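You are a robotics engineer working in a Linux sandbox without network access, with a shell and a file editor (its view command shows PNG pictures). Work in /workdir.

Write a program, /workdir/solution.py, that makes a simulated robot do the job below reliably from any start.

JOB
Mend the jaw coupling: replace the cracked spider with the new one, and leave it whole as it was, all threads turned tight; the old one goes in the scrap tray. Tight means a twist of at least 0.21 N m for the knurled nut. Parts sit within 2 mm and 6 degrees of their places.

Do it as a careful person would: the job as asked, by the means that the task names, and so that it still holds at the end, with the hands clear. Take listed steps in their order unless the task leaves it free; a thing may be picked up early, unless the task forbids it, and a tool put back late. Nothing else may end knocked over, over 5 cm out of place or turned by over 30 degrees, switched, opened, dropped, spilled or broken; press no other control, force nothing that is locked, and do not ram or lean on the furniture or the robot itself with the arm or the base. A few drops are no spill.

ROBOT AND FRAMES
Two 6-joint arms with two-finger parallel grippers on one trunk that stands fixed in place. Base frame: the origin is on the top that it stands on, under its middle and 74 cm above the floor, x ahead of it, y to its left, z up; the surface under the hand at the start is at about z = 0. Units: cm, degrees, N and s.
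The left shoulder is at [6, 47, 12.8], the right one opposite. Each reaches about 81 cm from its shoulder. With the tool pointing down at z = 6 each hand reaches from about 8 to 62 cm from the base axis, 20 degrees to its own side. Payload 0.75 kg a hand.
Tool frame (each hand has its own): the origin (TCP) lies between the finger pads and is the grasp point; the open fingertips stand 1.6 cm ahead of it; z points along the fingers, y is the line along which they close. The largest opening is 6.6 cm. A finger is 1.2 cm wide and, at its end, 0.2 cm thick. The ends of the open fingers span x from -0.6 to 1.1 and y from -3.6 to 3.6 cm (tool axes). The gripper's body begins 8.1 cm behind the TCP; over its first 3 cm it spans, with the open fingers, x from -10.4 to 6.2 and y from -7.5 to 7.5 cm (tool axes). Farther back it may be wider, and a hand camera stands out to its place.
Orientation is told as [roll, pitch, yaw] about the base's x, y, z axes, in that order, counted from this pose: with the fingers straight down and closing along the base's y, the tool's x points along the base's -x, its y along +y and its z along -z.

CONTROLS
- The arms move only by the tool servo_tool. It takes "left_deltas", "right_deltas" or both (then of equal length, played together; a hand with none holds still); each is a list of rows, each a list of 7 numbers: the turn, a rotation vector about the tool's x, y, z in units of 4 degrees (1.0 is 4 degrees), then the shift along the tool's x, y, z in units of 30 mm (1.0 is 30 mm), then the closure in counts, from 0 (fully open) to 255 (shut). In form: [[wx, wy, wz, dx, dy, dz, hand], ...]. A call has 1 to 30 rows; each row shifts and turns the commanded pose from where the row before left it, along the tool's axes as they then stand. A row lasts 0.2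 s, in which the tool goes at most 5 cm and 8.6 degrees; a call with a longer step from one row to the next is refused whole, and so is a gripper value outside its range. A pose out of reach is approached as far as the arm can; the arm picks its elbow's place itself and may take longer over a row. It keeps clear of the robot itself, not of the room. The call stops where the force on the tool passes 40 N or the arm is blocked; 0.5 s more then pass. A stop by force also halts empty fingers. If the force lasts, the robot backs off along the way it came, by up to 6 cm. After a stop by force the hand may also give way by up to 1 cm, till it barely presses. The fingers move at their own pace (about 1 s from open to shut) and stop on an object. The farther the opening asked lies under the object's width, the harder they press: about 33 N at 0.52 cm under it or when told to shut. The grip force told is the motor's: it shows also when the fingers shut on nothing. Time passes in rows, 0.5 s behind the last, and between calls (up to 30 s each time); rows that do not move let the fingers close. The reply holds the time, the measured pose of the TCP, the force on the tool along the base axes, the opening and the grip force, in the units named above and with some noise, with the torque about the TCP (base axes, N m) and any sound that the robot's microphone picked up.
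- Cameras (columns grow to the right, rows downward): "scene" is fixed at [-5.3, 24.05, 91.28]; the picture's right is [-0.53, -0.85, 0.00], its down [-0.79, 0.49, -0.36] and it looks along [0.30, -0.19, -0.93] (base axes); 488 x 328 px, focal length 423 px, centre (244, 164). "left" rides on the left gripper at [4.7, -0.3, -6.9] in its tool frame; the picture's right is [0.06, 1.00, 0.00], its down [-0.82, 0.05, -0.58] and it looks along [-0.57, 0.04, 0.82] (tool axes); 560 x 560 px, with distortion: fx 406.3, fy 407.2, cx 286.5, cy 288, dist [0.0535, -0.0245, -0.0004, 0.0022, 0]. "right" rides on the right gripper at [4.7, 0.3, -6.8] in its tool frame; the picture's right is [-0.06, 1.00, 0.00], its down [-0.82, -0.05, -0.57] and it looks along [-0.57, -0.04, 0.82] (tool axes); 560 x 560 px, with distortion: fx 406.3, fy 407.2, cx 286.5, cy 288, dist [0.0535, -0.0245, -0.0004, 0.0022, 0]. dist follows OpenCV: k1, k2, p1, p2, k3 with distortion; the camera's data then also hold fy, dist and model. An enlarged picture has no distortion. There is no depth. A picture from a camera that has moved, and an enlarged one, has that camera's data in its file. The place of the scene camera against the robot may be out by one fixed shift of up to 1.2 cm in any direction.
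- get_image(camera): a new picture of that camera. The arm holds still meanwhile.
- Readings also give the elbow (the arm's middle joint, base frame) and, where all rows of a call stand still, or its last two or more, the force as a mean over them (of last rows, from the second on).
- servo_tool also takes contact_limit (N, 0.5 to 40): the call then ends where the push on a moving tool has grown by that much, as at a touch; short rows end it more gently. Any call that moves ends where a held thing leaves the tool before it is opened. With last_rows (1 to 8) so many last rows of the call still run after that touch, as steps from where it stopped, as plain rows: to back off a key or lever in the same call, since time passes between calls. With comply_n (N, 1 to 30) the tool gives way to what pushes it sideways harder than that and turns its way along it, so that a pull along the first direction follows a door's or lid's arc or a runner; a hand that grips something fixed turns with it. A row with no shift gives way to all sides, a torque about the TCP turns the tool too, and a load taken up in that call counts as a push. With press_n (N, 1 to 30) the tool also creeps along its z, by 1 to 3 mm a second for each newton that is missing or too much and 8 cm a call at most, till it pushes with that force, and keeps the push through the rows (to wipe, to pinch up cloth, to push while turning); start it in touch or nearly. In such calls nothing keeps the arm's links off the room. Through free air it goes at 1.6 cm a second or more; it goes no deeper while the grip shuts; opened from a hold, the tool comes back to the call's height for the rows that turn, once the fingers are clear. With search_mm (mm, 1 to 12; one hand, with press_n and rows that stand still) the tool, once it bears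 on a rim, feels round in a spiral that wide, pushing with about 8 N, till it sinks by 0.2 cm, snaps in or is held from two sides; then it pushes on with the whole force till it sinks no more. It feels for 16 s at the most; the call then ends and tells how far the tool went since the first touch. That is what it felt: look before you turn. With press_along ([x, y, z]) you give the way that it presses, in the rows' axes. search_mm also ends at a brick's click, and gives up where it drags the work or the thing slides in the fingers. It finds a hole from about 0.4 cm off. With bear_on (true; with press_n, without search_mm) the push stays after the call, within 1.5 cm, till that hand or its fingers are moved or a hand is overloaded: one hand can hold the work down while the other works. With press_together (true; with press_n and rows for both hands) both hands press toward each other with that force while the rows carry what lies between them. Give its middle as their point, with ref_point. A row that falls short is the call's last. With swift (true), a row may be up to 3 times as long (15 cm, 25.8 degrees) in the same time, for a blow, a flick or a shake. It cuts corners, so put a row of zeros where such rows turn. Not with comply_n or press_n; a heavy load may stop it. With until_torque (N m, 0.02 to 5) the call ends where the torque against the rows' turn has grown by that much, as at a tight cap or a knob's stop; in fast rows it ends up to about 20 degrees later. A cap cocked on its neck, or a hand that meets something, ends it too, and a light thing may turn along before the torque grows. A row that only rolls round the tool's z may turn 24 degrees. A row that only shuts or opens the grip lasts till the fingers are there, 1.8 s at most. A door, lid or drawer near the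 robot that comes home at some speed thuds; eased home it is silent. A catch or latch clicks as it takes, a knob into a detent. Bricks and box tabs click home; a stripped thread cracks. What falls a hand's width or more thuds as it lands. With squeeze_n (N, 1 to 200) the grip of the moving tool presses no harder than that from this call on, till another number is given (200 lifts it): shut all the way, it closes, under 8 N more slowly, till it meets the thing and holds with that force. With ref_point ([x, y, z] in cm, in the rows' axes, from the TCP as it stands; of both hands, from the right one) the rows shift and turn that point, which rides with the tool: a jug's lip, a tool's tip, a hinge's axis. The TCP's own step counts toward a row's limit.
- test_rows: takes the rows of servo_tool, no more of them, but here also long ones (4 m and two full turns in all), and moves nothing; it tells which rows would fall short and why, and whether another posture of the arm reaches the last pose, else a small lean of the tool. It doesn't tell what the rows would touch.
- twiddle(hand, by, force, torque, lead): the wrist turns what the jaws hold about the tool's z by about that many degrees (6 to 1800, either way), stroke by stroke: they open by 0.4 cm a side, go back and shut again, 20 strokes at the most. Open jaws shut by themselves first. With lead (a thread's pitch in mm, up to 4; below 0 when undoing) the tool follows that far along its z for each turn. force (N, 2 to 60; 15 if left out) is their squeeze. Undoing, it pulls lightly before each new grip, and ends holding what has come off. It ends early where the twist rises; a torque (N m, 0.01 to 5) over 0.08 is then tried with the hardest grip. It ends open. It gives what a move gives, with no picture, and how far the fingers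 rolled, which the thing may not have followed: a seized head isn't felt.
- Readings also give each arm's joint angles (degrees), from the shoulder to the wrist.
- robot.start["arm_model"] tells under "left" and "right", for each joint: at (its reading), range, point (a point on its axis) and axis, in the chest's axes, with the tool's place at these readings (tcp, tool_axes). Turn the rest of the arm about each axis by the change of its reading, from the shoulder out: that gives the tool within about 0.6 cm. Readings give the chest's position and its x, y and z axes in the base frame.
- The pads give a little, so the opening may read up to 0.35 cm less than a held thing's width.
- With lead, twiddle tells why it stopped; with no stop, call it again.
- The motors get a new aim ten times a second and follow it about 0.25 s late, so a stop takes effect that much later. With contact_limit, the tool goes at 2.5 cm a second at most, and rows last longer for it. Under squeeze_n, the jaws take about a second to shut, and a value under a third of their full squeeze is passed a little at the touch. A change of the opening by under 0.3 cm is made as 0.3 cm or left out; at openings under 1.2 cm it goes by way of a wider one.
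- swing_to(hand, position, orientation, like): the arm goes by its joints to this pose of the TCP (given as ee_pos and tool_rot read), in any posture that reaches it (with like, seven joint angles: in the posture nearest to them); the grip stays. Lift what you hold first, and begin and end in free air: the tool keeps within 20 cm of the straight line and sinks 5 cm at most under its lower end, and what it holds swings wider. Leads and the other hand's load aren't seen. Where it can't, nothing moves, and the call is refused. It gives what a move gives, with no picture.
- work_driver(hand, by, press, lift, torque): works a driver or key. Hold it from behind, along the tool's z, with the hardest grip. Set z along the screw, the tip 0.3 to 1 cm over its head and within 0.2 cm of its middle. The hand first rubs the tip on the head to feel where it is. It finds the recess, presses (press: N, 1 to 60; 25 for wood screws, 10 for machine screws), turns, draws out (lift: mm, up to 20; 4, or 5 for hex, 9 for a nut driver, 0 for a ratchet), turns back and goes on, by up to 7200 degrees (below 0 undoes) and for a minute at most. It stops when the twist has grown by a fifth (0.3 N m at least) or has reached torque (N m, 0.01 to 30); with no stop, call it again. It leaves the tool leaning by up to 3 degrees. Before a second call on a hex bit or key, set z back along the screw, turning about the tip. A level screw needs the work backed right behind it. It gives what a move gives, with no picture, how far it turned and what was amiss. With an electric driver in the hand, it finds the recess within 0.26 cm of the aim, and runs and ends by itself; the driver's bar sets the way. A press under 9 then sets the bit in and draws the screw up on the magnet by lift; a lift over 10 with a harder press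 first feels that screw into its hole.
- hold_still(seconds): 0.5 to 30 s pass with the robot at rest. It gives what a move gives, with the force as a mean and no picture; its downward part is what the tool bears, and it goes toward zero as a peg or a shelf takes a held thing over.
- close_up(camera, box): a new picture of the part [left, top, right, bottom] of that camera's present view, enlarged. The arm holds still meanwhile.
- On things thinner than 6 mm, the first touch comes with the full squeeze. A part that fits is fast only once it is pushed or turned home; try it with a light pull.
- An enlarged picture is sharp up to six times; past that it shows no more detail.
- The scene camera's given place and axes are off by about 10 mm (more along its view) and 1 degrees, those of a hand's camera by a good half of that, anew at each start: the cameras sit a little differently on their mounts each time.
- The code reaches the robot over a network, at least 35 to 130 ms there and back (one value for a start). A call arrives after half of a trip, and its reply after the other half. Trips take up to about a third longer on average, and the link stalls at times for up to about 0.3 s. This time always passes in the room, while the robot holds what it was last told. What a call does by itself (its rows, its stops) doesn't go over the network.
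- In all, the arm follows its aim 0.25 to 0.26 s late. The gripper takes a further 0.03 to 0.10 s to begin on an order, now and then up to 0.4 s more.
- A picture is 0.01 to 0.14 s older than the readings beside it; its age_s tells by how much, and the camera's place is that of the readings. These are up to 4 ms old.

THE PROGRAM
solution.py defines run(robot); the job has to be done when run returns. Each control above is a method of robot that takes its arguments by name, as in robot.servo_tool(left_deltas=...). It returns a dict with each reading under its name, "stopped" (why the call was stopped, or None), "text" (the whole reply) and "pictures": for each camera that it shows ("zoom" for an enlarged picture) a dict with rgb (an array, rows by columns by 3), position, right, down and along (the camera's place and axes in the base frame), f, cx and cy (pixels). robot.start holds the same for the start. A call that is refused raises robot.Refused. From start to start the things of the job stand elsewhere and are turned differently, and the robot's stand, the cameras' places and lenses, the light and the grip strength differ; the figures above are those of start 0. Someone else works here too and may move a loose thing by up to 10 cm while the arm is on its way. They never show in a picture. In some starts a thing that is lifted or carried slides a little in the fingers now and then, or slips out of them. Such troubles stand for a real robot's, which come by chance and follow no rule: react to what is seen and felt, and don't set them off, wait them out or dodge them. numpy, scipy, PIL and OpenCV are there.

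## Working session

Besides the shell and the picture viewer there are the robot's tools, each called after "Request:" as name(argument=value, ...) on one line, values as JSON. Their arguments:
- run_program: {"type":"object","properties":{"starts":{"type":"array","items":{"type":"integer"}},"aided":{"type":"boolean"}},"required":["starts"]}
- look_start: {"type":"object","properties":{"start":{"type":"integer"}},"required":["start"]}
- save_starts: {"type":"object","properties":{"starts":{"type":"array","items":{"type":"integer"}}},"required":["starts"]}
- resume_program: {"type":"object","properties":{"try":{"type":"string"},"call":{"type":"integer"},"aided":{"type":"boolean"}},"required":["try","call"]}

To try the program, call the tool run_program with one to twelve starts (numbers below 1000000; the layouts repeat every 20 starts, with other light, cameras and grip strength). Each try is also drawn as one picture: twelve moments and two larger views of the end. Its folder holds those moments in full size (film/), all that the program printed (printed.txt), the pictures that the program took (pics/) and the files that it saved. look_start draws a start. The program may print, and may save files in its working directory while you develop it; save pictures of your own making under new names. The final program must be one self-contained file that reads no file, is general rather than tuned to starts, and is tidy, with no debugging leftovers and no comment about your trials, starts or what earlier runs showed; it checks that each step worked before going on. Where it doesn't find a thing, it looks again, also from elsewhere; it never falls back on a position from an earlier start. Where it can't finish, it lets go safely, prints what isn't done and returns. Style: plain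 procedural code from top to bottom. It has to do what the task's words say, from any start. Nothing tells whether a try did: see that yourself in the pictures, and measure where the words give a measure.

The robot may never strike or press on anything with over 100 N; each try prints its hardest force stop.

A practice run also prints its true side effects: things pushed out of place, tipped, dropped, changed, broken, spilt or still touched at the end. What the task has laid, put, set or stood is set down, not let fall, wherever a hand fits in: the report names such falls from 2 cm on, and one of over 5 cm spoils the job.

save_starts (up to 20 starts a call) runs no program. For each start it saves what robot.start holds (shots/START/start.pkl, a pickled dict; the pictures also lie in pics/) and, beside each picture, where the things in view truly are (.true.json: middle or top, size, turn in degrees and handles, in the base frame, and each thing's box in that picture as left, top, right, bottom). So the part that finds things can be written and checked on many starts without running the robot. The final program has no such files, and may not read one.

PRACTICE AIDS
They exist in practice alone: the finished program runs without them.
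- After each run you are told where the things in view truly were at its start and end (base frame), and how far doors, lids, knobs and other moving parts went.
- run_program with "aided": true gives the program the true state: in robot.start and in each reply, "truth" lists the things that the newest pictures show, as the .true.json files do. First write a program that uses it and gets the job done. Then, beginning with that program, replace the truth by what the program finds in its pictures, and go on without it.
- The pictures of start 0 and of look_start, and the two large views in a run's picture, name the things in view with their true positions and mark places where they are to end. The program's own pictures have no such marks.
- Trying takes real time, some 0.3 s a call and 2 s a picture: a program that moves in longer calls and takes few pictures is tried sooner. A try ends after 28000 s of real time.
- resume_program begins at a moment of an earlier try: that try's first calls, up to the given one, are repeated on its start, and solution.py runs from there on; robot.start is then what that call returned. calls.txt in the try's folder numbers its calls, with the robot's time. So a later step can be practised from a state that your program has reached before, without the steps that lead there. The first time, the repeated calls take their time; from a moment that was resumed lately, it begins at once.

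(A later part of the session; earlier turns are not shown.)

```bash
cd /workdir; cat src/c_pics.py src/d_motion.py
```

```text
# ---------------------------------------------------------------- pictures

def camera_pose(picture):
    u, _, vt = np.linalg.svd(np.column_stack([picture["right"], picture["down"], picture["along"]]))
    return frame(u @ vt, picture["position"])


def colour_balance(picture):
    """Gains that give the table top its usual colour."""
    rgb = cv2.GaussianBlur(picture["rgb"].astype(np.float32) / 255, (0, 0), 2)
    hue, sat, val = cv2.split(cv2.cvtColor(rgb, cv2.COLOR_RGB2HSV))
    table = (hue > 170) & (hue < 230) & (sat > 0.06) & (sat < 0.5) & (val > 0.2)
    if table.mean() < 0.03:
        return np.ones(3, np.float32)
    return np.float32([0.39, 0.455, 0.5]) / np.median(rgb[table], axis=0)


def make_view(picture, camera, balance):
    rgb = cv2.GaussianBlur(picture["rgb"].astype(np.float32) / 255, (0, 0), 0.7) * balance
    lens = np.array([[picture["f"], 0, picture["cx"] - 0.5],
                     [0, picture.get("fy", picture["f"]), picture["cy"] - 0.5], [0, 0, 1]])
    warmth = np.clip((rgb[..., 0] - rgb[..., 2]) / (rgb.sum(2) + 0.05), -0.1, 0.25)
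    return dict(channels=np.dstack([rgb, warmth]), hsv=cv2.cvtColor(rgb, cv2.COLOR_RGB2HSV), camera=camera,
                lens=lens, dist=np.array(picture.get("dist", np.zeros(5)), float),
                blind=np.zeros(rgb.shape[:2], np.uint8))


def project(view, points):
    P = apply(inverse(view["camera"]), np.atleast_2d(points))
    x, y = np.clip(P[:, :2] / np.maximum(P[:, 2:], 0.1), -5, 5).T
    k1, k2, p1, p2, k3 = view["dist"]
    r2 = np.minimum(x * x + y * y, 1.2)
    scale = 1 + r2 * (k1 + r2 * (k2 + r2 * k3))
    bent = np.column_stack([x * scale + 2 * p1 * x * y + p2 * (r2 + 2 * x * x),
                            y * scale + p1 * (r2 + 2 * y * y) + 2 * p2 * x * y])
    return bent * np.diag(view["lens"])[:2] + view["lens"][:2, 2]


def on_level(view, pixel, z):
    """Where the line of sight through a pixel meets the level z."""
    xy = cv2.undistortPoints(np.array([[pixel]], float), view["lens"], view["dist"])[0, 0]
    ray, eye = view["camera"][:3, :3] @ np.r_[xy, 1], view["camera"][:3, 3]
    return eye + ray * (z - eye[2]) / min(ray[2], -0.05)


def sample(image, pixels, outside=0):
    return map_coordinates(image, [pixels[..., 1], pixels[..., 0]], order=0, cval=outside)


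def coloured(view, colour):
    """The pixels of that colour, leaving out those that the hand hides."""
    hue_range, sat_range, val_range = COLOURS[colour]
    hue, sat, val = cv2.split(view["hsv"])
    return ((((hue - hue_range[0]) % 360 <= hue_range[1] - hue_range[0]) & (view["blind"] == 0)
             & (sat >= sat_range[0]) & (sat <= sat_range[1])
             & (val >= val_range[0]) & (val <= val_range[1]))).astype(np.uint8)


def share(view, colour, points):
    """What share of those points that are in sight has that colour."""
    pixels = project(view, points)
    in_sight = sample(view["blind"], pixels, outside=1) == 0
    return sample(coloured(view, colour), pixels)[in_sight].sum() / max(in_sight.sum(), 0.2 * len(pixels))


def ring(radius, z=0.0, count=48):
    angle = np.linspace(0, 2 * np.pi, count, endpoint=False)
    return np.column_stack([radius * np.cos(angle), radius * np.sin(angle), np.full(count, z)])


def box_points(half_x, half_y, z, spacing=0.8):
    xs, ys = [np.linspace(-half, half, int(2 * half / spacing) + 2) for half in (half_x, half_y)]
    return np.array([(x, y, z) for x in xs for y in ys])


def silhouette(view, M, radius, height):
    points = apply(M, np.vstack([ring(radius), ring(radius, -height)]))
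    return cv2.convexHull(project(view, points).round().astype(np.int32))


def without(view, outlines):
    """The same view, blind inside those outlines."""
    blind = np.zeros_like(view["blind"])
    for outline in outlines:
        cv2.fillPoly(blind, [outline], 1)
    return dict(view, blind=view["blind"] | cv2.dilate(blind, np.ones((9, 9), np.uint8)))


def finger_covers(view, tool, opening):
    """The polygons that the two fingers take up in their own camera's picture."""
    covers = []
    for side in (1, -1):
        tip, inner, outer = [project(view, apply(tool, (np.array(edge) + [0, opening / 2, 0]) * [1, side, 1]))
                             for edge in FINGER_EDGES]
        corners = [tip[0] + 0.25 * (tip[0] - tip[1]), tip[1] + 0.2 * (tip[1] - tip[0]),
                   inner[0] + 3 * (inner[1] - inner[0]), [280 + side * 900, 1000],
                   outer[0] + 5 * (outer[1] - outer[0]), outer[0]]
        covers.append(np.round(corners).astype(np.int32))
    return covers


# ---------------------------------------------------------------- outlines
# An outline is an array with one row for each point: the point, its tangent, its outward
# normal, and the mix of the channels that is higher inside than outside.

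def arc(radius, z, mix, count=60, centre=(0, 0)):
    out = ring(1, 0, count)
    return np.hstack([out * radius + [centre[0], centre[1], z], np.cross([0, 0, 1], out), out,
                      np.tile(mix, (count, 1))])


def line(a, b, out, mix, count):
    a, b = np.array(a, float), np.array(b, float)
    along = np.linspace(0, 1, 2 * count + 1)[1::2, None]
    return np.hstack([a + along * (b - a), np.tile(np.r_[(b - a) / np.linalg.norm(b - a), out, mix], (count, 1))])


def facing(outline, eye):
    return ((eye - outline[:, :3]) * outline[:, 6:9]).sum(1) > 0


def behind(outline, eye, radius, low, high, norm=2):
    """The points that an upright cylinder (or, by the maximum norm, a block) hides from the eye."""
    part = (np.linspace(low, high, 10)[:, None] - eye[2]) / (outline[:, 2] - eye[2])
    passing = eye[:2] + part[..., None] * (outline[:, :2] - eye[:2])
    return ((part < 0.99) & (np.linalg.norm(passing, norm, axis=2) < radius)).any(0)


def finger_outline(opening):
    pieces = []
    for side in (1, -1):
        for (a, b), out, count in zip(FINGER_EDGES, ([0, -side, 0], [0, -side, 0], [1, 0, 0]), (6, 30, 20)):
            ends = (np.array([a, b]) + [0, opening / 2, 0]) * [1, side, 1]
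            pieces.append(line(*ends, out, -BRIGHT, count))
    return np.vstack(pieces)


def fixture_outline(eye, face):
    """Plate, bolts and motor block, and the rim of the hub face that lies open at that height."""
    plate, block = [], []
    for out in ring(1, 0, 4):
        along = np.cross([0, 0, 1], out)
        plate.append(arc(0.59, 1.06, BRIGHT, 16, 5.63 * (out + along)))
        if eye @ out < PLATE_HALF:
            middle = PLATE_HALF * out + [0, 0, PLATE_TOP]
            plate.append(line(middle - 6 * along, middle + 6 * along, out, -BRIGHT, 24))
        if eye @ out < BLOCK_HALF:
            middle = BLOCK_HALF * out + [0, 0, BLOCK_TOP]
            block.append(line(middle - 3 * along, middle + 3 * along, out, GREENISH, 20))
    plate = np.vstack(plate)
    outline = np.vstack([plate[~behind(plate, eye, BLOCK_HALF + 0.15, 1.2, BLOCK_TOP, np.inf)]] + block)
    outline = outline[~behind(outline, eye, 2.95, BLOCK_TOP, face + 1.5)]
    if face in (LOWER_FACE, HUB_SEAT):
        outline = np.vstack([outline, arc(HUB["radius"], face, BRIGHT)])
    return outline[~behind(outline, eye, 1.5 if face == HUB_SEAT else 0.7, face + 0.1, 13.0)]


def nut_silhouette(eye):
    """The far rim of the top and the near rim of the foot; its top may mirror light or dark."""
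    outline = arc(NUT["radius"] + 0.03, -0.04, WARMTH, 90)
    outline[facing(outline, eye), 2] = 0.05 - NUT["height"]
    return outline


def part_outline(eye, part, squash=1.0):
    """The top face's rim and its hole; of a spider, which may be squashed along its x, the edges
    that stand out against the ground."""
    if not part["legs"]:
        return np.vstack([arc(part["radius"], 0, part["mix"], 90), arc(part["hole"], 0, -part["mix"], 20)])
    corners, pieces = np.vstack([apply(turn("z", 60 * leg), SPIDER_LEG) for leg in range(6)]), []
    for a, b in zip(corners, np.roll(corners, -1, axis=0)):
        length = np.linalg.norm(b - a)
        if length > 0.4:
            pieces.append(line(a, b, np.cross(b - a, [0, 0, 1]) / length, part["mix"], int(7 * length)))
    rim = np.vstack(pieces)
    near = facing(rim, eye)
    foot = rim[near & (np.hypot(rim[:, 0], rim[:, 1]) > part["radius"] - 0.1)]
    foot[:, 2] = -part["height"]
    outline = np.vstack([rim[~near], foot])
    outline[:, 0] *= squash
    return outline


def drum_outline(eye, part):
    """The edges of the round body of nut or hub, as they show from any side."""
    radius, pieces = part["radius"], []
    for z, open_to_eye in ((0, eye[2] > 0), (-part["bore"], eye[2] < -part["bore"])):
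        rim = arc(radius, z, BRIGHT)
        pieces += [rim, arc(part["hole"], z, BRIGHT, 20)] if open_to_eye else [rim[facing(rim, eye)]]
    grazing = np.degrees(np.arccos(radius / max(np.hypot(eye[0], eye[1]), radius)))
    for side in (1, -1):
        out = turn("z", heading(eye) + side * grazing)[:3, 0]
        pieces.append(line(radius * out, radius * out - [0, 0, part["bore"]], out, BRIGHT, 10))
    return np.vstack(pieces)


def convex_pieces(part):
    """The corners of the prisms that a part is made of."""
    def prism(corners, top, foot):
        return np.vstack([np.add(corners, [0, 0, -top]), np.add(corners, [0, 0, -foot])])

    pieces = [prism(ring(1.15 if part["legs"] else part["radius"], 0, 16), 0, part["bore"])]
    pieces += [prism(apply(turn("z", 60 * leg), SPIDER_LEG), 0, part["height"]) for leg in range(part["legs"])]
    if part is HUB:
        pieces += [prism(apply(turn("z", angle), HUB_JAW), part["bore"], part["height"]) for angle in (0, 120, 240)]
    return pieces


def lowest(part, M):
    return apply(M, np.vstack(convex_pieces(part)))[:, 2].min()


def grounded(view, M, corners, level):
    """The pose, slid along the line of sight till the lowest of its corners is on that level."""
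    points = apply(M, corners)
    ray = points.mean(0) - view["camera"][:3, 3]
    return shift(*(ray * (level - points[:, 2].min()) / ray[2])) @ M


# ---------------------------------------------------------------- fitting outlines to pictures

def find_edges(view, points, reach, either_way):
    """For outline points in the base frame: the edge pixel near each, the direction across it,
    whether it is in sight and whether an edge was found."""
    pixels = project(view, points[:, :3])
    along = project(view, points[:, :3] + 0.01 * points[:, 3:6]) - pixels
    out = project(view, points[:, :3] + 0.01 * points[:, 6:9]) - pixels
    across = along[:, ::-1] * [1, -1] / (np.linalg.norm(along, axis=1)[:, None] + 1e-9)
    across *= np.where((across * out).sum(1) < 0, -1, 1)[:, None]
    steps = np.arange(-reach - 1.5, reach + 1.6, 0.5)
    scan = (pixels[:, None] + steps[:, None] * across[:, None]).astype(np.float32)
    profile = cv2.remap(view["channels"], scan, None, cv2.INTER_LINEAR, borderMode=cv2.BORDER_REPLICATE)
    profile = (profile * points[:, None, 9:]).sum(2)
    fall = (profile[:, :-4] - profile[:, 4:]) * (sample(view["blind"], scan[:, 2:-2], outside=1) == 0)
    fall = np.abs(fall) if either_way else fall
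    row, best = np.arange(len(points)), fall[:, 1:-1].argmax(1) + 1
    before, peak, after = fall[row, best - 1], fall[row, best], fall[row, best + 1]
    offset = steps[2 + best] + np.clip(0.25 * (before - after) / np.minimum(before - 2 * peak + after, -1e-9), -0.5, 0.5)
    in_sight = sample(view["blind"], pixels, outside=1) == 0
    found = in_sight & (peak > 0.016) & (peak >= before) & (peak >= after)
    return pixels + offset[:, None] * across, across, in_sight, found


def fit(sightings, start, doubt, reaches, pivot=(0, 0, 0), either_way=False):
    """Refine a pose so that outlines lie on the edges of their pictures.

    sightings: pairs of a view and a function that gives the outline as seen from an eye.
    doubt: how far the start may be off in tilt, turn and place.
    either_way: edges count too where the outside is higher than the inside.
    Gives the pose and the share of the outline that lies on edges."""
    M = start @ shift(*pivot)
    prior, spread = M, np.r_[np.radians([doubt[0], doubt[0], doubt[1]]), [doubt[2]] * 3]
    for reach in reaches:
        matches, in_sight = [], 0
        for view, outline_from in sightings:
            outline = outline_from(apply(inverse(M), view["camera"][:3, 3]) + pivot)
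            local = outline[:, :3] - pivot
            placed = np.hstack([apply(M, local), outline[:, 3:6] @ M[:3, :3].T,
                                outline[:, 6:9] @ M[:3, :3].T, outline[:, 9:]])
            edges, across, seen, found = find_edges(view, placed, reach, either_way)
            matches.append((view, local[found], edges[found], across[found]))
            in_sight += seen.sum()

        def misses(pose):
            return np.concatenate([((project(view, apply(pose, local)) - edges) * across).sum(1)
                                   for view, local, edges, across in matches])

        miss = misses(M)
        if len(miss) < 20:
            return start, 0.0
        slope = np.column_stack([(misses(displaced(M, 1e-4 * e)) - miss) / 1e-4 for e in np.eye(6)])
        change, drift, noise = np.zeros(6), difference(prior, M), 0.5 + 0.35 * reach
        for width in (1.5, 0.8, 0.5, 0.35, 0.35):
            weight = 1 / (1 + ((miss + slope @ change) / (width * reach)) ** 2) ** 2 / noise ** 2
            change = -np.linalg.solve(slope.T * weight @ slope + np.diag(spread ** -2.0),
                                      slope.T * weight @ miss + drift / spread ** 2)
        M = displaced(M, change)
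    return M @ shift(*-np.array(pivot, float)), (np.abs(misses(M)) < 1.2).sum() / max(in_sight, 40)


def match_shape(view, part, place, floor):
    """The pose, tilted in any way, in which a part about on that floor best covers the patch of its
    colour that is seen toward a place. Metal mirrors other colours, so its edges are fitted too.
    Gives the pose and how well it matches."""
    pieces, size = convex_pieces(part), 2 * part["radius"]
    corners, cuts = np.vstack(pieces), np.cumsum([len(piece) for piece in pieces])[:-1]
    window = silhouette(view, shift(place[0], place[1], floor + size), part["radius"] + 1.0, size)
    left, top, width, height = np.clip(cv2.boundingRect(window), -600, 700)
    pixels = np.stack(np.meshgrid(np.arange(width) + left, np.arange(height) + top), -1)
    in_sight = 1 - sample(view["blind"], pixels, outside=1)
    _, labels = cv2.connectedComponents(cv2.morphologyEx(sample(coloured(view, part["colour"]), pixels),
                                                         cv2.MORPH_CLOSE, np.ones((5, 5), np.uint8)))
    patch = np.uint8(labels == 1 + np.bincount(labels.ravel(), minlength=2)[1:].argmax())

    def pose(values):
        turned = Rotation.from_euler("ZYZ", values[3:], degrees=True).as_matrix()
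        M = frame(turned, place + [values[0], values[1], 0]) @ shift(z=part["height"] / 2)
        return grounded(view, M, corners, floor + abs(values[2]))

    def mismatch(values):
        drawn = np.zeros_like(patch)
        for piece in np.split(np.int32(8 * (project(view, apply(pose(values), corners)) - [left, top])), cuts):
            cv2.fillConvexPoly(drawn, cv2.convexHull(piece), 1, shift=3)
        either = max(np.count_nonzero(drawn & in_sight | patch), 0.8 * np.count_nonzero(drawn), 1)
        return 1 - np.count_nonzero(drawn & patch) / either + 0.04 * abs(values[2])

    def refine(values, tries):
        simplex = values + np.vstack([np.zeros(6), np.diag([0.3, 0.3, 0.4, 15, 12, 12])])
        return minimize(mismatch, values, method="Nelder-Mead", options=dict(initial_simplex=simplex, maxfev=tries))

    matches = []
    tilts, spins = ((20, 55, 90, 160), (0, 40, 80)) if part is HUB else ((20, 50, 90), (0, 30))
    for tilt in tilts:
        rough = [refine(np.array([0.0, 0, 0, toward, tilt, spin]), 40) for toward in range(0, 360, 45) for spin in spins]
        for result in sorted(rough, key=lambda result: result.fun)[:3]:
            result = refine(result.x, 250)
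            M, quality = pose(result.x), 0.45
            if not part["legs"]:
                M, quality = fit([(view, lambda eye: drum_outline(eye, part))], M, (15, 15, 0.6),
                                 (14, 14, 8, 8, 4, 3, 2), (0, 0, -part["bore"] / 2), either_way=True)
            matches.append((grounded(view, M, corners, floor + abs(result.x[2])), 0.72 - result.fun + 0.5 * quality))
    return max(matches, key=lambda match: match[1])

# ---------------------------------------------------------------- moving an arm

def make_arm(side):
    start = world["robot"].start
    model = start["arm_model"][side]
    arm = dict(side=side, sign=1 if side == "left" else -1, model=model, closure=0, holds=None,
               shoulder=np.add(start["chest position"], model["point"][1]),
               skew=np.eye(4), offset=np.zeros(3), play=np.zeros(6))
    take_readings(arm, start)
    arm["aim"] = arm["read"]
    arm["given_mount"] = inverse(arm["read"]) @ camera_pose(start["pictures"][side])
    return arm


def take_readings(arm, reply):
    side = arm["side"]
    turned = Rotation.from_euler("xyz", reply[side + "_tool_rot"], degrees=True).as_matrix()
    arm["read"] = frame(turned, reply[side + "_ee_pos"]) @ DOWN
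    arm["joints"], arm["opening"] = reply[side + "_joint angles"], reply[side + "_opening"]


def bearing(arm, point):
    return heading(np.asarray(point)[:2] - arm["shoulder"][:2])


def hand_pose(point, yaw, lean=0.0):
    """The hand pointing down, its fingers leaning away from its camera by that much."""
    return shift(*point) @ turn("z", yaw) @ turn("y", -lean) @ DOWN


def yaw_of(hand):
    return heading(hand[:3, 1]) - 90


def lean_of(hand):
    return heading(-hand[2, 2::-2])


def true_pose(arm):
    """Where the hand truly is: its reading, put right by what its camera has seen."""
    read = arm["read"]
    waist = turn("z", bearing(arm, read[:3, 3]))
    return frame((waist @ arm["skew"] @ waist.T @ read)[:3, :3], read[:3, 3] + arm["offset"])


def held_pose(arm):
    return true_pose(arm) @ arm["in_hand"]


def as_read(arm, pose):
    place = pose[:3, 3] - arm["offset"]
    waist = turn("z", bearing(arm, place))
    return frame((waist @ arm["skew"].T @ waist.T @ pose)[:3, :3], place)


def jacobian(arm):
    """The turn and shift of the tool for one radian of each joint."""
    model, M, columns = arm["model"], shift(*world["robot"].start["chest position"]), []
    for axis, point, at, angle in zip(model["axis"], model["point"], model["at"], arm["joints"]):
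        if np.any(axis):
            direction = M[:3, :3] @ axis
            columns.append(np.r_[direction, np.cross(direction, arm["read"][:3, 3] - apply(M, point))])
            R = Rotation.from_rotvec(np.radians(angle - at) * np.array(axis)).as_matrix()
            M = M @ frame(R, point - R @ point)
    return np.column_stack(columns)


def in_joints(arm, change):
    J = jacobian(arm)
    return np.linalg.solve(J.T @ J + 1e-4 * np.eye(6), J.T @ change)


def dead_band(arm):
    """How far friction holds each joint behind its aim. That of the shoulder grows with the reach."""
    return np.radians([0.3, 0.0145 * apart(arm["read"][:3, 3], arm["shoulder"]), 0.4, 0.08, 0.06, 0.2])


def send(arm, rows, **options):
    """Play rows, follow the commanded pose and notice a part that leaves the fingers."""
    aim, read = arm["aim"], arm["read"]
    for first in range(0, len(rows), 30):
        batch = [[float(value) for value in row] + [arm["closure"]] for row in rows[first:first + 30]]
        reply = world["robot"].servo_tool(**{arm["side"] + "_deltas": batch}, **options)
        take_readings(arm, reply)
        for row in batch:
            arm["aim"] = arm["aim"] @ frame(Rotation.from_rotvec(np.radians(4) * np.array(row[:3])).as_matrix(),
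                                            3 * np.array(row[3:6]))
        if reply["stopped"] or "out of reach" in reply["text"]:
            arm["aim"] = arm["read"]
            break
    left_behind = in_joints(arm, difference(arm["read"], arm["aim"]) - difference(read, aim))
    arm["play"] = np.clip(arm["play"] + left_behind, -dead_band(arm), dead_band(arm))
    if arm["holds"] and reply["stopped"]:
        take_readings(arm, world["robot"].hold_still(seconds=2))
    if arm["holds"] and arm["opening"] < 1.2 * arm["holds"]["radius"]:
        part, arm["holds"] = arm["holds"], None
        world["poses"][part["name"]] = upright(held_pose(arm))
        raise Mishap(f"the {part['name']} slipped out of the fingers")
    return reply


def rows_for(arm, change, spin=0.0, pace=2.5):
    """Rows that turn and shift the commanded pose, and besides spin it about the vertical."""
    count = int(np.ceil(max(np.linalg.norm(change[3:]) / pace,
                            (np.degrees(np.linalg.norm(change[:3])) + abs(spin)) / 8, 1)))
    rows, last = [], arm["aim"]
    for part in np.arange(1, count + 1) / count:
        pose = displaced(arm["aim"], part * change)
        pose[:3, :3] = turn("z", part * spin)[:3, :3] @ pose[:3, :3]
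        step = difference(np.eye(4), inverse(last) @ pose)
        rows.append(np.r_[np.degrees(step[:3]) / 4, step[3:] / 3])
        last = pose
    return rows


def within_reach(arm, pose):
    """The pose, drawn toward the shoulder as far as it is out of reach."""
    wrist = apply(as_read(arm, pose), [0, 0, -WRIST_TO_TOOL]) - arm["shoulder"]
    out = np.hypot(wrist[0], wrist[1])
    excess = max(out - np.sqrt(max(WRIST_REACH ** 2 - wrist[2] ** 2, 1)), 0)
    return shift(*(-excess / out * wrist[:2])) @ pose


def wrist_angles(arm, pose):
    """How far the forearm rolls, the wrist bends and the hand rolls to take a pose."""
    read = as_read(arm, pose)
    wrist = apply(read, [0, 0, -WRIST_TO_TOOL]) - arm["shoulder"]
    slope = np.arctan2(wrist[2], np.hypot(wrist[0], wrist[1])) - np.arccos(min(np.linalg.norm(wrist) / ARM_LENGTH, 1))
    forearm = turn("z", heading(wrist)) @ turn("y", -np.degrees(slope))
    return Rotation.from_matrix((forearm.T @ read @ DOWN @ turn("y", 90))[:3, :3]).as_euler("XYX", degrees=True)


def move(arm, goal, pace=2.5):
    """Go straight to a pose, turning the way round that the wrist allows."""
    goal = as_read(arm, within_reach(arm, goal))
    for _ in range(3):
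        now = arm["read"]
        waists = [bearing(arm, pose[:3, 3]) for pose in (now, goal)]
        spin = waists[1] + wrap(yaw_of(goal) - waists[1]) - waists[0] - wrap(yaw_of(now) - waists[0])
        unspun = frame((turn("z", -spin) @ goal)[:3, :3], goal[:3, 3])
        reply = send(arm, rows_for(arm, difference(now, unspun), spin, pace))
        near = np.linalg.norm(arm["read"][:3, 3] - goal[:3, 3]) < 3 and angle_between(arm["read"], goal) < 10
        if not reply["stopped"] and (near or "out of reach" not in reply["text"]):
            return
        if reply["stopped"] and "left the tool" not in reply["stopped"]:
            break
    raise Mishap(f"the {arm['side']} arm was stopped on its way")


def nudge(arm, change):
    """Make a small move. Each joint that has to reverse is also told the way it loses to friction.
    Tells whether it went without meeting something hard."""
    wanted = in_joints(arm, change)
    way = np.sign(wanted) * (np.abs(wanted) > np.radians(0.06))
    extra = way * dead_band(arm) - np.abs(way) * arm["play"]
    stopped = send(arm, rows_for(arm, change + jacobian(arm) @ extra, pace=0.8))["stopped"]
    return not stopped or "left the tool" in stopped


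def settle(arm, goal, tolerance=0.08):
    """Close in on a pose near by, through free air."""
    for _ in range(6):
        error = difference(arm["read"], as_read(arm, goal))
        off, angle = np.linalg.norm(error[3:] * [1, 1, 0.6]), np.degrees(np.linalg.norm(error[:3]))
        askew = angle > 8 * tolerance
        if off < tolerance and not askew:
            return
        if angle > 8:
            move(arm, goal, pace=1.0)
        elif not nudge(arm, error * np.repeat([askew, 1 if off > 0.3 else 0.8], 3)):
            raise Mishap(f"the {arm['side']} hand met something")


def climb(arm, goal, give=0.5, step=0.5, slack=0.0):
    """Go up or down to a place along the plumb line through it, or till the hand stays behind by
    `give` because it bears on something. Tells whether it got there."""
    way, behind_by = np.sign(goal[2] - true_pose(arm)[2, 3]), 0.0
    while behind_by < give:
        rest = goal - true_pose(arm)[:3, 3]
        if way * rest[2] < 0.1:
            return True
        stride = np.clip(0.85 * way * rest[2], 0.12, step)
        aside = rest[:2] * np.clip(0.7 - slack / (np.linalg.norm(rest[:2]) + 1e-6), 0, 1) * (behind_by < 0.3)
        if not nudge(arm, np.r_[0, 0, 0, aside, way * stride]):
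            return False
        gained = way * (true_pose(arm)[2, 3] + rest[2] - goal[2])
        behind_by = 0.0 if gained > 0.7 * stride else behind_by + stride - gained
    send(arm, rows_for(arm, np.array([0, 0, 0, 0, 0, -way * behind_by])))
    return False


def set_opening(arm, opening, squeeze=200):
    """Move the fingers and wait till they stand."""
    arm["closure"] = int(round(255 * (1 - opening / WIDE_OPEN)))
    for _ in range(5):
        before = arm["opening"]
        send(arm, [np.zeros(6)] * 2, squeeze_n=squeeze)
        if abs(arm["opening"] - opening) < 0.1 or abs(arm["opening"] - before) < 0.04:
            return


def straightened(hand):
    """The hand with no more lean than it can travel with."""
    return hand @ turn("y", np.clip(lean_of(hand), -8, 22) - lean_of(hand)).T


def travel(arm, goal):
    """Up, across and down; over the coupling where the way leads past it."""
    now = true_pose(arm)
    hanging = now[2, 3] + 0.4 - lowest(arm["holds"], held_pose(arm)) if arm["holds"] else 0.0
    way = np.linspace(now[:3, 3], goal[:3, 3], 40)
    floor = TRAY_RIM + 2.0
    if "fixture" not in world or apart(way, at_coupling()).min() < 11:
        floor = STUD_TOP + 1.0
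    level = max(floor + max(hanging, 1.8), min(now[2, 3], goal[2, 3]))
    if apart(now[:3, 3], goal[:3, 3]) > 2.5 or abs(wrap(yaw_of(goal) - yaw_of(now))) > 20:
        start = shift(z=max(max(level, goal[2, 3]) + 0.5 - now[2, 3], 0)) @ straightened(now)
        end = shift(z=max(max(level, min(now[2, 3], 20)) - goal[2, 3], 0)) @ straightened(goal)
        if not np.allclose(start, now, atol=[0.05, 0.05, 0.05, 1.2]):
            move(arm, start)
        if not np.allclose(end, goal, atol=[0.05, 0.05, 0.05, 0.7]):
            move(arm, end)
    move(arm, goal)


def go_home(arm):
    home = hand_pose((24, 43 * arm["sign"], 24), 0)
    if apart(true_pose(arm)[:3, 3], home[:3, 3]) > 3:
        travel(arm, home)


def use(arm):
    """Put the other arm out of the way."""
    for other in world["arms"]:
        if other is not arm:
            go_home(other)
    return arm
```

```bash
cd /workdir; cat src/e_look.py
```

```text
# ---------------------------------------------------------------- looking

def at_coupling():
    return world["fixture"][:3, 3]


def hand_picture(arm):
    return world["robot"].get_image(camera=arm["side"])["pictures"][arm["side"]]


def calibrate_camera(arm):
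    """Find where the camera sits on its hand from how it sees the fingers against the bare table."""
    for x, lean in ((25, -25), (21, -35), (29, -30)):
        travel(arm, hand_pose((x, 44 * arm["sign"], 18), 0, lean))
        sightings = []
        for opening in (3.0, WIDE_OPEN):
            set_opening(arm, opening)
            picture = hand_picture(arm)
            arm["balance"] = colour_balance(picture)
            outline = finger_outline(arm["opening"])
            sightings.append((make_view(picture, np.eye(4), arm["balance"]), lambda eye, outline=outline: outline))
        tool, quality = fit(sightings, inverse(arm["given_mount"]), (1, 1, 0.8), (70, 40, 15, 6, 3, 2),
                            pivot=arm["given_mount"][:3, 3])
        if quality > 0.8:
            arm["mount"] = inverse(tool)
            return
    raise Unfinished(f"the {arm['side']} camera does not show its fingers clearly")


def look(arm):
    picture = hand_picture(arm)
    arm["read"] = camera_pose(picture) @ inverse(arm["given_mount"])
    tool = true_pose(arm)
    view = make_view(picture, tool @ arm["mount"], arm["balance"])
    return without(view, finger_covers(view, tool, arm["opening"]))


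def look_at_scene():
    picture = world["robot"].get_image(camera="scene")["pictures"]["scene"]
    return make_view(picture, camera_pose(picture), colour_balance(picture))


def lookouts():
    """Views of the whole work place, one after the other: the scene camera, then the hands'."""
    use(None)
    yield look_at_scene()
    for stations in (((12, 20), (28, 20)), ((20, 7), (38, 24), (14, 33))):
        for arm in world["arms"]:
            for x, y in stations:
                travel(use(arm), hand_pose((x, y * arm["sign"], 28), 0))
                yield look(arm)


def robot_feet():
    """The middle and radius of the scene camera's post and of each arm's base."""
    return [(np.zeros(3), 5.0)] + [(arm["shoulder"], 10.0) for arm in world["arms"]]


def is_table(view, place):
    """Tells whether the table is what the view shows toward a place, and not the robot or something tall."""
    sight, tall = np.linspace(place, view["camera"][:3, 3], 80)[:, None], world["tall"]
    return (-12 < place[0] < 64 and abs(place[1]) < 64 and all(apart(place, foot) > r for foot, r in robot_feet())
            and not ((apart(sight, tall) < 1.0) & (sight[..., 2] < tall[:, 2])).any())


def beside_fixture(view, part):
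    """The view, blind to as much of the fixture as could be taken for that part."""
    fixture, height = world["fixture"], world["open_face"] + 1.0
    covers = [silhouette(view, fixture @ shift(z=height), 3.2, height - BLOCK_TOP),
              silhouette(view, fixture @ shift(z=STUD_TOP), 0.9, STUD_TOP - BLOCK_TOP)]
    if part is HUB:
        plate = apply(fixture, box_points(PLATE_HALF + 0.4, PLATE_HALF + 0.4, PLATE_TOP, 5.0))
        covers.append(cv2.convexHull(project(view, plate).round().astype(np.int32)))
    return without(view, covers)


def blobs(view, colour, radius, top, height):
    """Places on the table where a patch of that colour has about that size, the likeliest first."""
    mask = cv2.morphologyEx(coloured(view, colour), cv2.MORPH_CLOSE, np.ones((3, 3), np.uint8))
    _, _, stats, middles = cv2.connectedComponentsWithStats(mask)
    found = []
    for (_, _, width, length, area), middle in zip(stats[1:], middles[1:]):
        if area < 15:
            continue
        place = on_level(view, middle, top - height / 2)
        if not is_table(view, place):
            continue
        M = shift(place[0], place[1], top)
        expected = silhouette(view, M, radius, height)
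        size = area / max(cv2.contourArea(expected), 1)
        if 0.12 < size < 1.8 and max(width, length) < 1.6 * max(cv2.boundingRect(expected)[2:]):
            around = apply(shift(place[0], place[1]), np.vstack([ring(radius + 1.5), ring(2 * radius + 3)]))
            score = min(size, 0.6) + share(view, "table", around) - 2 * share(view, "white", around)
            if score > 0.3:
                found.append((score, M))
    return [M for _, M in sorted(found, key=lambda entry: -entry[0])]


def best_fit(view, outline_from, starts, doubt, accept, pivot=(0, 0, 0), either_way=False):
    """The best acceptable fit from any of the starts, or None."""
    best, best_quality = None, 0.0
    for start in starts:
        distance = np.linalg.norm(start[:3, 3] + pivot - view["camera"][:3, 3])
        reach = float(np.clip(view["lens"][0, 0] * 0.5 / distance, 6, 24))
        reaches = (reach, reach, reach / 2, reach / 2, max(reach / 4, 3), 2.5, 2)
        M, quality = fit([(view, outline_from)], start, doubt, reaches, pivot, either_way)
        if quality > best_quality + 0.06 and accept(M, quality):
            best, best_quality = M, quality
        if best_quality > 0.75:
            break
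    return best


def scattered(M, spacing, rings=1):
    yield M
    for count in range(1, rings + 1):
        for point in ring(count * spacing, 0, 6 * count):
            yield shift(*point) @ M


def fit_fixture(view, starts, face, doubt):
    def accept(M, quality):
        return quality > 0.66 and share(view, "green", apply(M, ring(3.3, BLOCK_TOP))) > 0.05 and tilt_of(M) < 12

    return best_fit(view, lambda eye: fixture_outline(eye, face), starts, doubt, accept, (0, 0, HUB_SEAT))


def anchor(arm, view, face, seen=None):
    """Put the arm's readings right by the fixture, which never moves. Gives the view, put right too."""
    for spacing, rings, doubt in ((0.5, 1, (0.5, 0.5, 0.4)), (0.8, 3, (3, 3, 1.0))):
        if seen is None:
            seen = fit_fixture(view, scattered(world["fixture"], spacing, rings), face, doubt)
    if seen is None:
        return view
    tool = world["fixture"] @ inverse(seen) @ true_pose(arm)
    waist = turn("z", bearing(arm, arm["read"][:3, 3]))
    arm["skew"] = waist.T @ frame(tool[:3, :3] @ arm["read"][:3, :3].T) @ waist
    arm["offset"] = tool[:3, 3] - arm["read"][:3, 3]
    return dict(view, camera=tool @ arm["mount"])


def meet_fixture(arm, guess):
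    """Look at the supposed fixture from near by and, if it is there, anchor the arm to it."""
    for back in (5, 7):
        yaw = bearing(arm, guess[:3, 3])
        travel(use(arm), hand_pose(apply(shift(*guess[:2, 3]) @ turn("z", yaw), [-back, 0, 20]), yaw))
        view = look(arm)
        starts = [start @ turn("z", angle) for angle in (0, 15, -15, 30, -30, 45)
                  for start in scattered(shift(*guess[:2, 3]) @ frame(guess[:3, :3]), 1.0, 6)]
        seen = fit_fixture(view, starts, HUB_SEAT, (4, 6, 1.5))
        if seen is not None:
            if "fixture" not in world:
                place = apply(seen, [0, 0, HUB_SEAT])
                world["fixture"] = shift(place[0], place[1]) @ frame(upright(seen)[:3, :3])
            anchor(arm, view, HUB_SEAT, seen)
            return True
        greens = blobs(view, "green", BLOCK_HALF * 1.2, BLOCK_TOP, 2.0)
        guess = min(greens, key=lambda M: apart(M[:3, 3], guess[:3, 3]), default=guess)
    return False


def find_fixture():
    for view in lookouts():
        for guess in blobs(view, "green", BLOCK_HALF * 1.2, BLOCK_TOP, 3.0)[:2]:
            first, second = by_nearness(guess[:3, 3])
            if meet_fixture(first, guess):
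                if not meet_fixture(second, world["fixture"]):
                    print(f"The {second['side']} camera did not make out the coupling at first sight.")
                return
    raise Unfinished("the coupling is nowhere to be seen")


def fit_part(view, part, starts, aloft, squash=1.0):
    """The pose of a part, or None. One that lies on the table has its foot in shadow."""
    face = np.vstack([ring(0.5 * part["radius"] if part is NUT else 0.95), ring(0.7 * part["radius"])])
    by_silhouette = aloft and part is NUT
    outline_from = nut_silhouette if by_silhouette else lambda eye: part_outline(eye, part, squash)
    doubt = (1.5 if by_silhouette else 3, 10 if part["legs"] else 0.01, 1.0)
    for either_way in (False, True):
        def accept(M, quality):
            eye = apply(inverse(M), view["camera"][:3, 3])
            return (quality > (0.62 if either_way else 0.55) and (aloft or eye[2] > 0.35 * np.linalg.norm(eye))
                    and share(view, part["colour"], apply(M, face)) > 0.25)

        M = best_fit(view, outline_from, starts, doubt, accept, either_way=either_way)
        if M is not None:
            return M
    return None


def spun(part, starts):
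    return [start @ turn("z", angle) for start in starts for angle in ((0, 20, 40) if part["legs"] else (0,))]


def on_shaft(M):
    return apart(M[:3, 3], at_coupling()) < 1.5 and M[2, 3] > LOWER_FACE


def fit_on_shaft(view, part, guess):
    stud = silhouette(view, world["fixture"] @ shift(z=STUD_TOP), 0.5, STUD_TOP - SPIDER_SEAT)
    heights = np.arange(part["seat"], STUD_TOP + part["bore"] + 0.5, 0.7) - guess[2, 3]
    starts = [guess] + [shift(z=z) @ guess for z in heights] + list(scattered(guess, 0.5))
    M = fit_part(without(view, [stud]) if part["legs"] else view, part, spun(part, starts), aloft=True)
    return None if M is None or part is HUB and M[2, 3] < SPIDER_SEAT else M


def fit_lying(view, part, guess):
    """A part that lies flat, or nearly. In the yellow tray the nut is found by its hole, and a hub
    that is too low lies on its top face."""
    last = [guess] if tilt_of(guess) < 35 and not on_shaft(guess) else []
    starts = list(last)
    for top in (part["height"], part["height"] + PLATE_TOP):
        places = blobs(view, part["colour"], part["radius"], top, 0.0 if part is HUB else 0.7)[:2]
        if part is NUT:
            places += blobs(view, "dark", NUT["hole"], top, 0.0)[:3]
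        starts += [start for place in places for start in scattered(place @ frame(upright(guess)[:3, :3]), 0.5)]
    M = fit_part(view, part, spun(part, starts + [near for start in last for near in scattered(start, 0.7, 2)]), False)
    if M is None or part is not HUB:
        return M
    return None if on_shaft(M) else turned_over(HUB, M) if M[2, 3] < HUB["height"] - 0.45 else M


def follow_tumbled(view, part, guess):
    """A nut or hub that has tumbled and was last seen in about that pose."""
    def accept(M, quality):
        return quality > 0.6 and apart(M[:3, 3], guess[:3, 3]) < 2.5 and M[:3, 2] @ guess[:3, 2] > 0.95

    M = best_fit(view, lambda eye: drum_outline(eye, part), scattered(guess, 0.5, 3), (5, 5, 0.6), accept,
                 (0, 0, -part["bore"] / 2), either_way=True)
    return None if M is None else grounded(view, M, np.vstack(convex_pieces(part)), lowest(part, guess))


def fit_tumbled(whole_view, part):
    """A part in any pose, on the table or on top of the coupling."""
    matches = []
    for floor, view in ((0.0, beside_fixture(whole_view, part)), (world["open_face"], whole_view)):
        for blob in blobs(view, part["colour"], part["radius"], floor + part["radius"], part["radius"])[:2]:
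            if (floor > 0) == (apart(blob[:3, 3], at_coupling()) < BLOCK_HALF):
                matches.append(match_shape(view, part, blob[:3, 3] - [0, 0, part["radius"] / 2], floor))
    M, score = max(matches, key=lambda match: match[1], default=(None, 0.0))
    return M if score > 0.68 else None


def see_part(arm, part, guess):
    """One look at a part that is expected at a pose. Gives its pose, or None.
    Nut and spider look the same from both faces, so they keep the side up that the guess has."""
    view, M = look(arm), None
    face_up = turned_over(part, guess) if guess[2, 2] < 0 else guess
    if on_shaft(guess):
        view = anchor(arm, view, world["open_face"])
        M = fit_on_shaft(view, part, face_up)
    if M is None and 30 < tilt_of(guess) < 150 and not part["legs"]:
        M = follow_tumbled(view, part, guess)
    if M is None:
        M = fit_lying(view, part, face_up)
        if M is None or part is HUB and 7 < tilt_of(M) < 173:
            otherwise = fit_tumbled(view, part)
            M = M if otherwise is None else otherwise
    if M is None or apart(M[:3, 3], guess[:3, 3]) > 20:
        return None
    if part is not HUB and M[:3, 2] @ guess[:3, 2] < -0.3:
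        M = turned_over(part, M)
    world["poses"][part["name"]] = M
    return M


def see_in_hand(arm):
    """Measure how the held part sits in the fingers. Gives the view."""
    part, view, tool = arm["holds"], look(arm), true_pose(arm)
    expected = held_pose(arm)
    starts = [displaced(expected, np.r_[np.radians(tip) * tool[:3, 1], x * tool[:3, 0] + z * tool[:3, 2]])
              for tip in (0, -15, 15) for z in (0, 0.5, -0.5, 1.0) for x in (0, -0.5, 0.5)]
    squash = min((arm["opening"] + 0.08) / (2 * part["radius"]), 1.0)
    M = fit_part(dict(view, blind=0 * view["blind"]), part, starts, True, squash)
    if M is not None and abs(apply(inverse(tool), M[:3, 3])[1]) < 0.6:
        arm["in_hand"] = inverse(tool) @ M
    return view


def see_tray(view, guess):
    """The rectangle near a guess that best covers the yellow and leaves out the table.
    Gives its pose, or None, and what share of it is seen to be yellow."""
    steps = np.arange(-60, 61) * 0.4
    points = np.stack(np.meshgrid(steps + guess[0, 3], steps + guess[1, 3], [TRAY_RIM / 2], indexing="ij"), -1)[:, :, 0]
    pixels = project(view, points.reshape(-1, 3)).reshape(len(steps), len(steps), 2)
    evidence = np.float32(sample(coloured(view, "yellow"), pixels)) - sample(coloured(view, "table"), pixels)
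    best, best_score = None, 0.12
    for yaw in heading(guess[:3, 0]) + np.arange(0, 180, 7.5):
        local = apply(inverse(shift(*guess[:2, 3]) @ turn("z", yaw)), points[35:-35, 35:-35])
        inside = np.float32((np.abs(local[..., :2]) < TRAY_HALF).all(-1))
        score = cv2.filter2D(evidence, -1, inside / inside.sum(), borderType=cv2.BORDER_CONSTANT)
        score = score - 0.001 * apart(points, guess[:3, 3])
        if score.max() > best_score + 0.002:
            best_score = score.max()
            best = shift(*points.reshape(-1, 3)[score.argmax(), :2]) @ turn("z", yaw)
    return best, best_score


def spot_tray(view):
    for guess in blobs(view, "yellow", TRAY_HALF[0], TRAY_RIM, TRAY_RIM)[:1]:
        return see_tray(view, guess)
    return None, 0.0


def leaflet_points(pale, free):
    """Points over the cells that the leaflet covers, as high as it is there: it leans back from the robot."""
    hidden = ~free & (apart(CELLS, at_coupling()) > 10)
    paper = cv2.morphologyEx(np.uint8(pale & hidden), cv2.MORPH_OPEN, np.ones((2, 2), np.uint8))
    covered = hidden & (cv2.erode(cv2.dilate(paper, np.ones((21, 21), np.uint8)), np.ones((15, 15), np.uint8)) > 0)
    depth = cv2.dilate(np.cumsum(covered, axis=0, dtype=np.float32), np.ones((1, 11), np.uint8))
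    return (CELLS + np.minimum(2 + 2.1 * depth, TALL)[..., None] * [0, 0, 1])[covered]


def survey():
    """Map the bare table and what stands on it, and find the tray and the new spider."""
    free, pale = np.zeros((2,) + CELLS.shape[:2], bool)
    poses, tray_score = world["poses"], 0.0
    for number, view in enumerate(lookouts()):
        if number > 0:
            pixels = project(view, CELLS.reshape(-1, 3)).reshape(CELLS.shape[:2] + (2,))
            free |= sample(coloured(view, "table"), pixels) > 0
            pale |= sample(coloured(view, "white"), pixels) > 0
        tray, score = spot_tray(view)
        if tray is not None and score > tray_score:
            poses["tray"], tray_score = tray, score * (1.0 if number else 0.5)
        for M in blobs(view, NEW["colour"], NEW["radius"], NEW["height"], NEW["height"])[:1]:
            if NEW["name"] not in poses or apart(M[:3, 3], poses[NEW["name"]][:3, 3]) < 7:
                poses[NEW["name"]] = M
        if number >= 4 and "tray" in poses and NEW["name"] in poses:
            break
    world["free"], world["tall"] = free, leaflet_points(pale, free)
    if "tray" not in poses:
        raise Unfinished("the scrap tray is nowhere to be seen")


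def find_tray():
    for view in lookouts():
        tray, _ = spot_tray(view)
        if tray is not None:
            world["poses"]["tray"] = tray
            return
    raise Unfinished("the scrap tray is nowhere to be seen")
```

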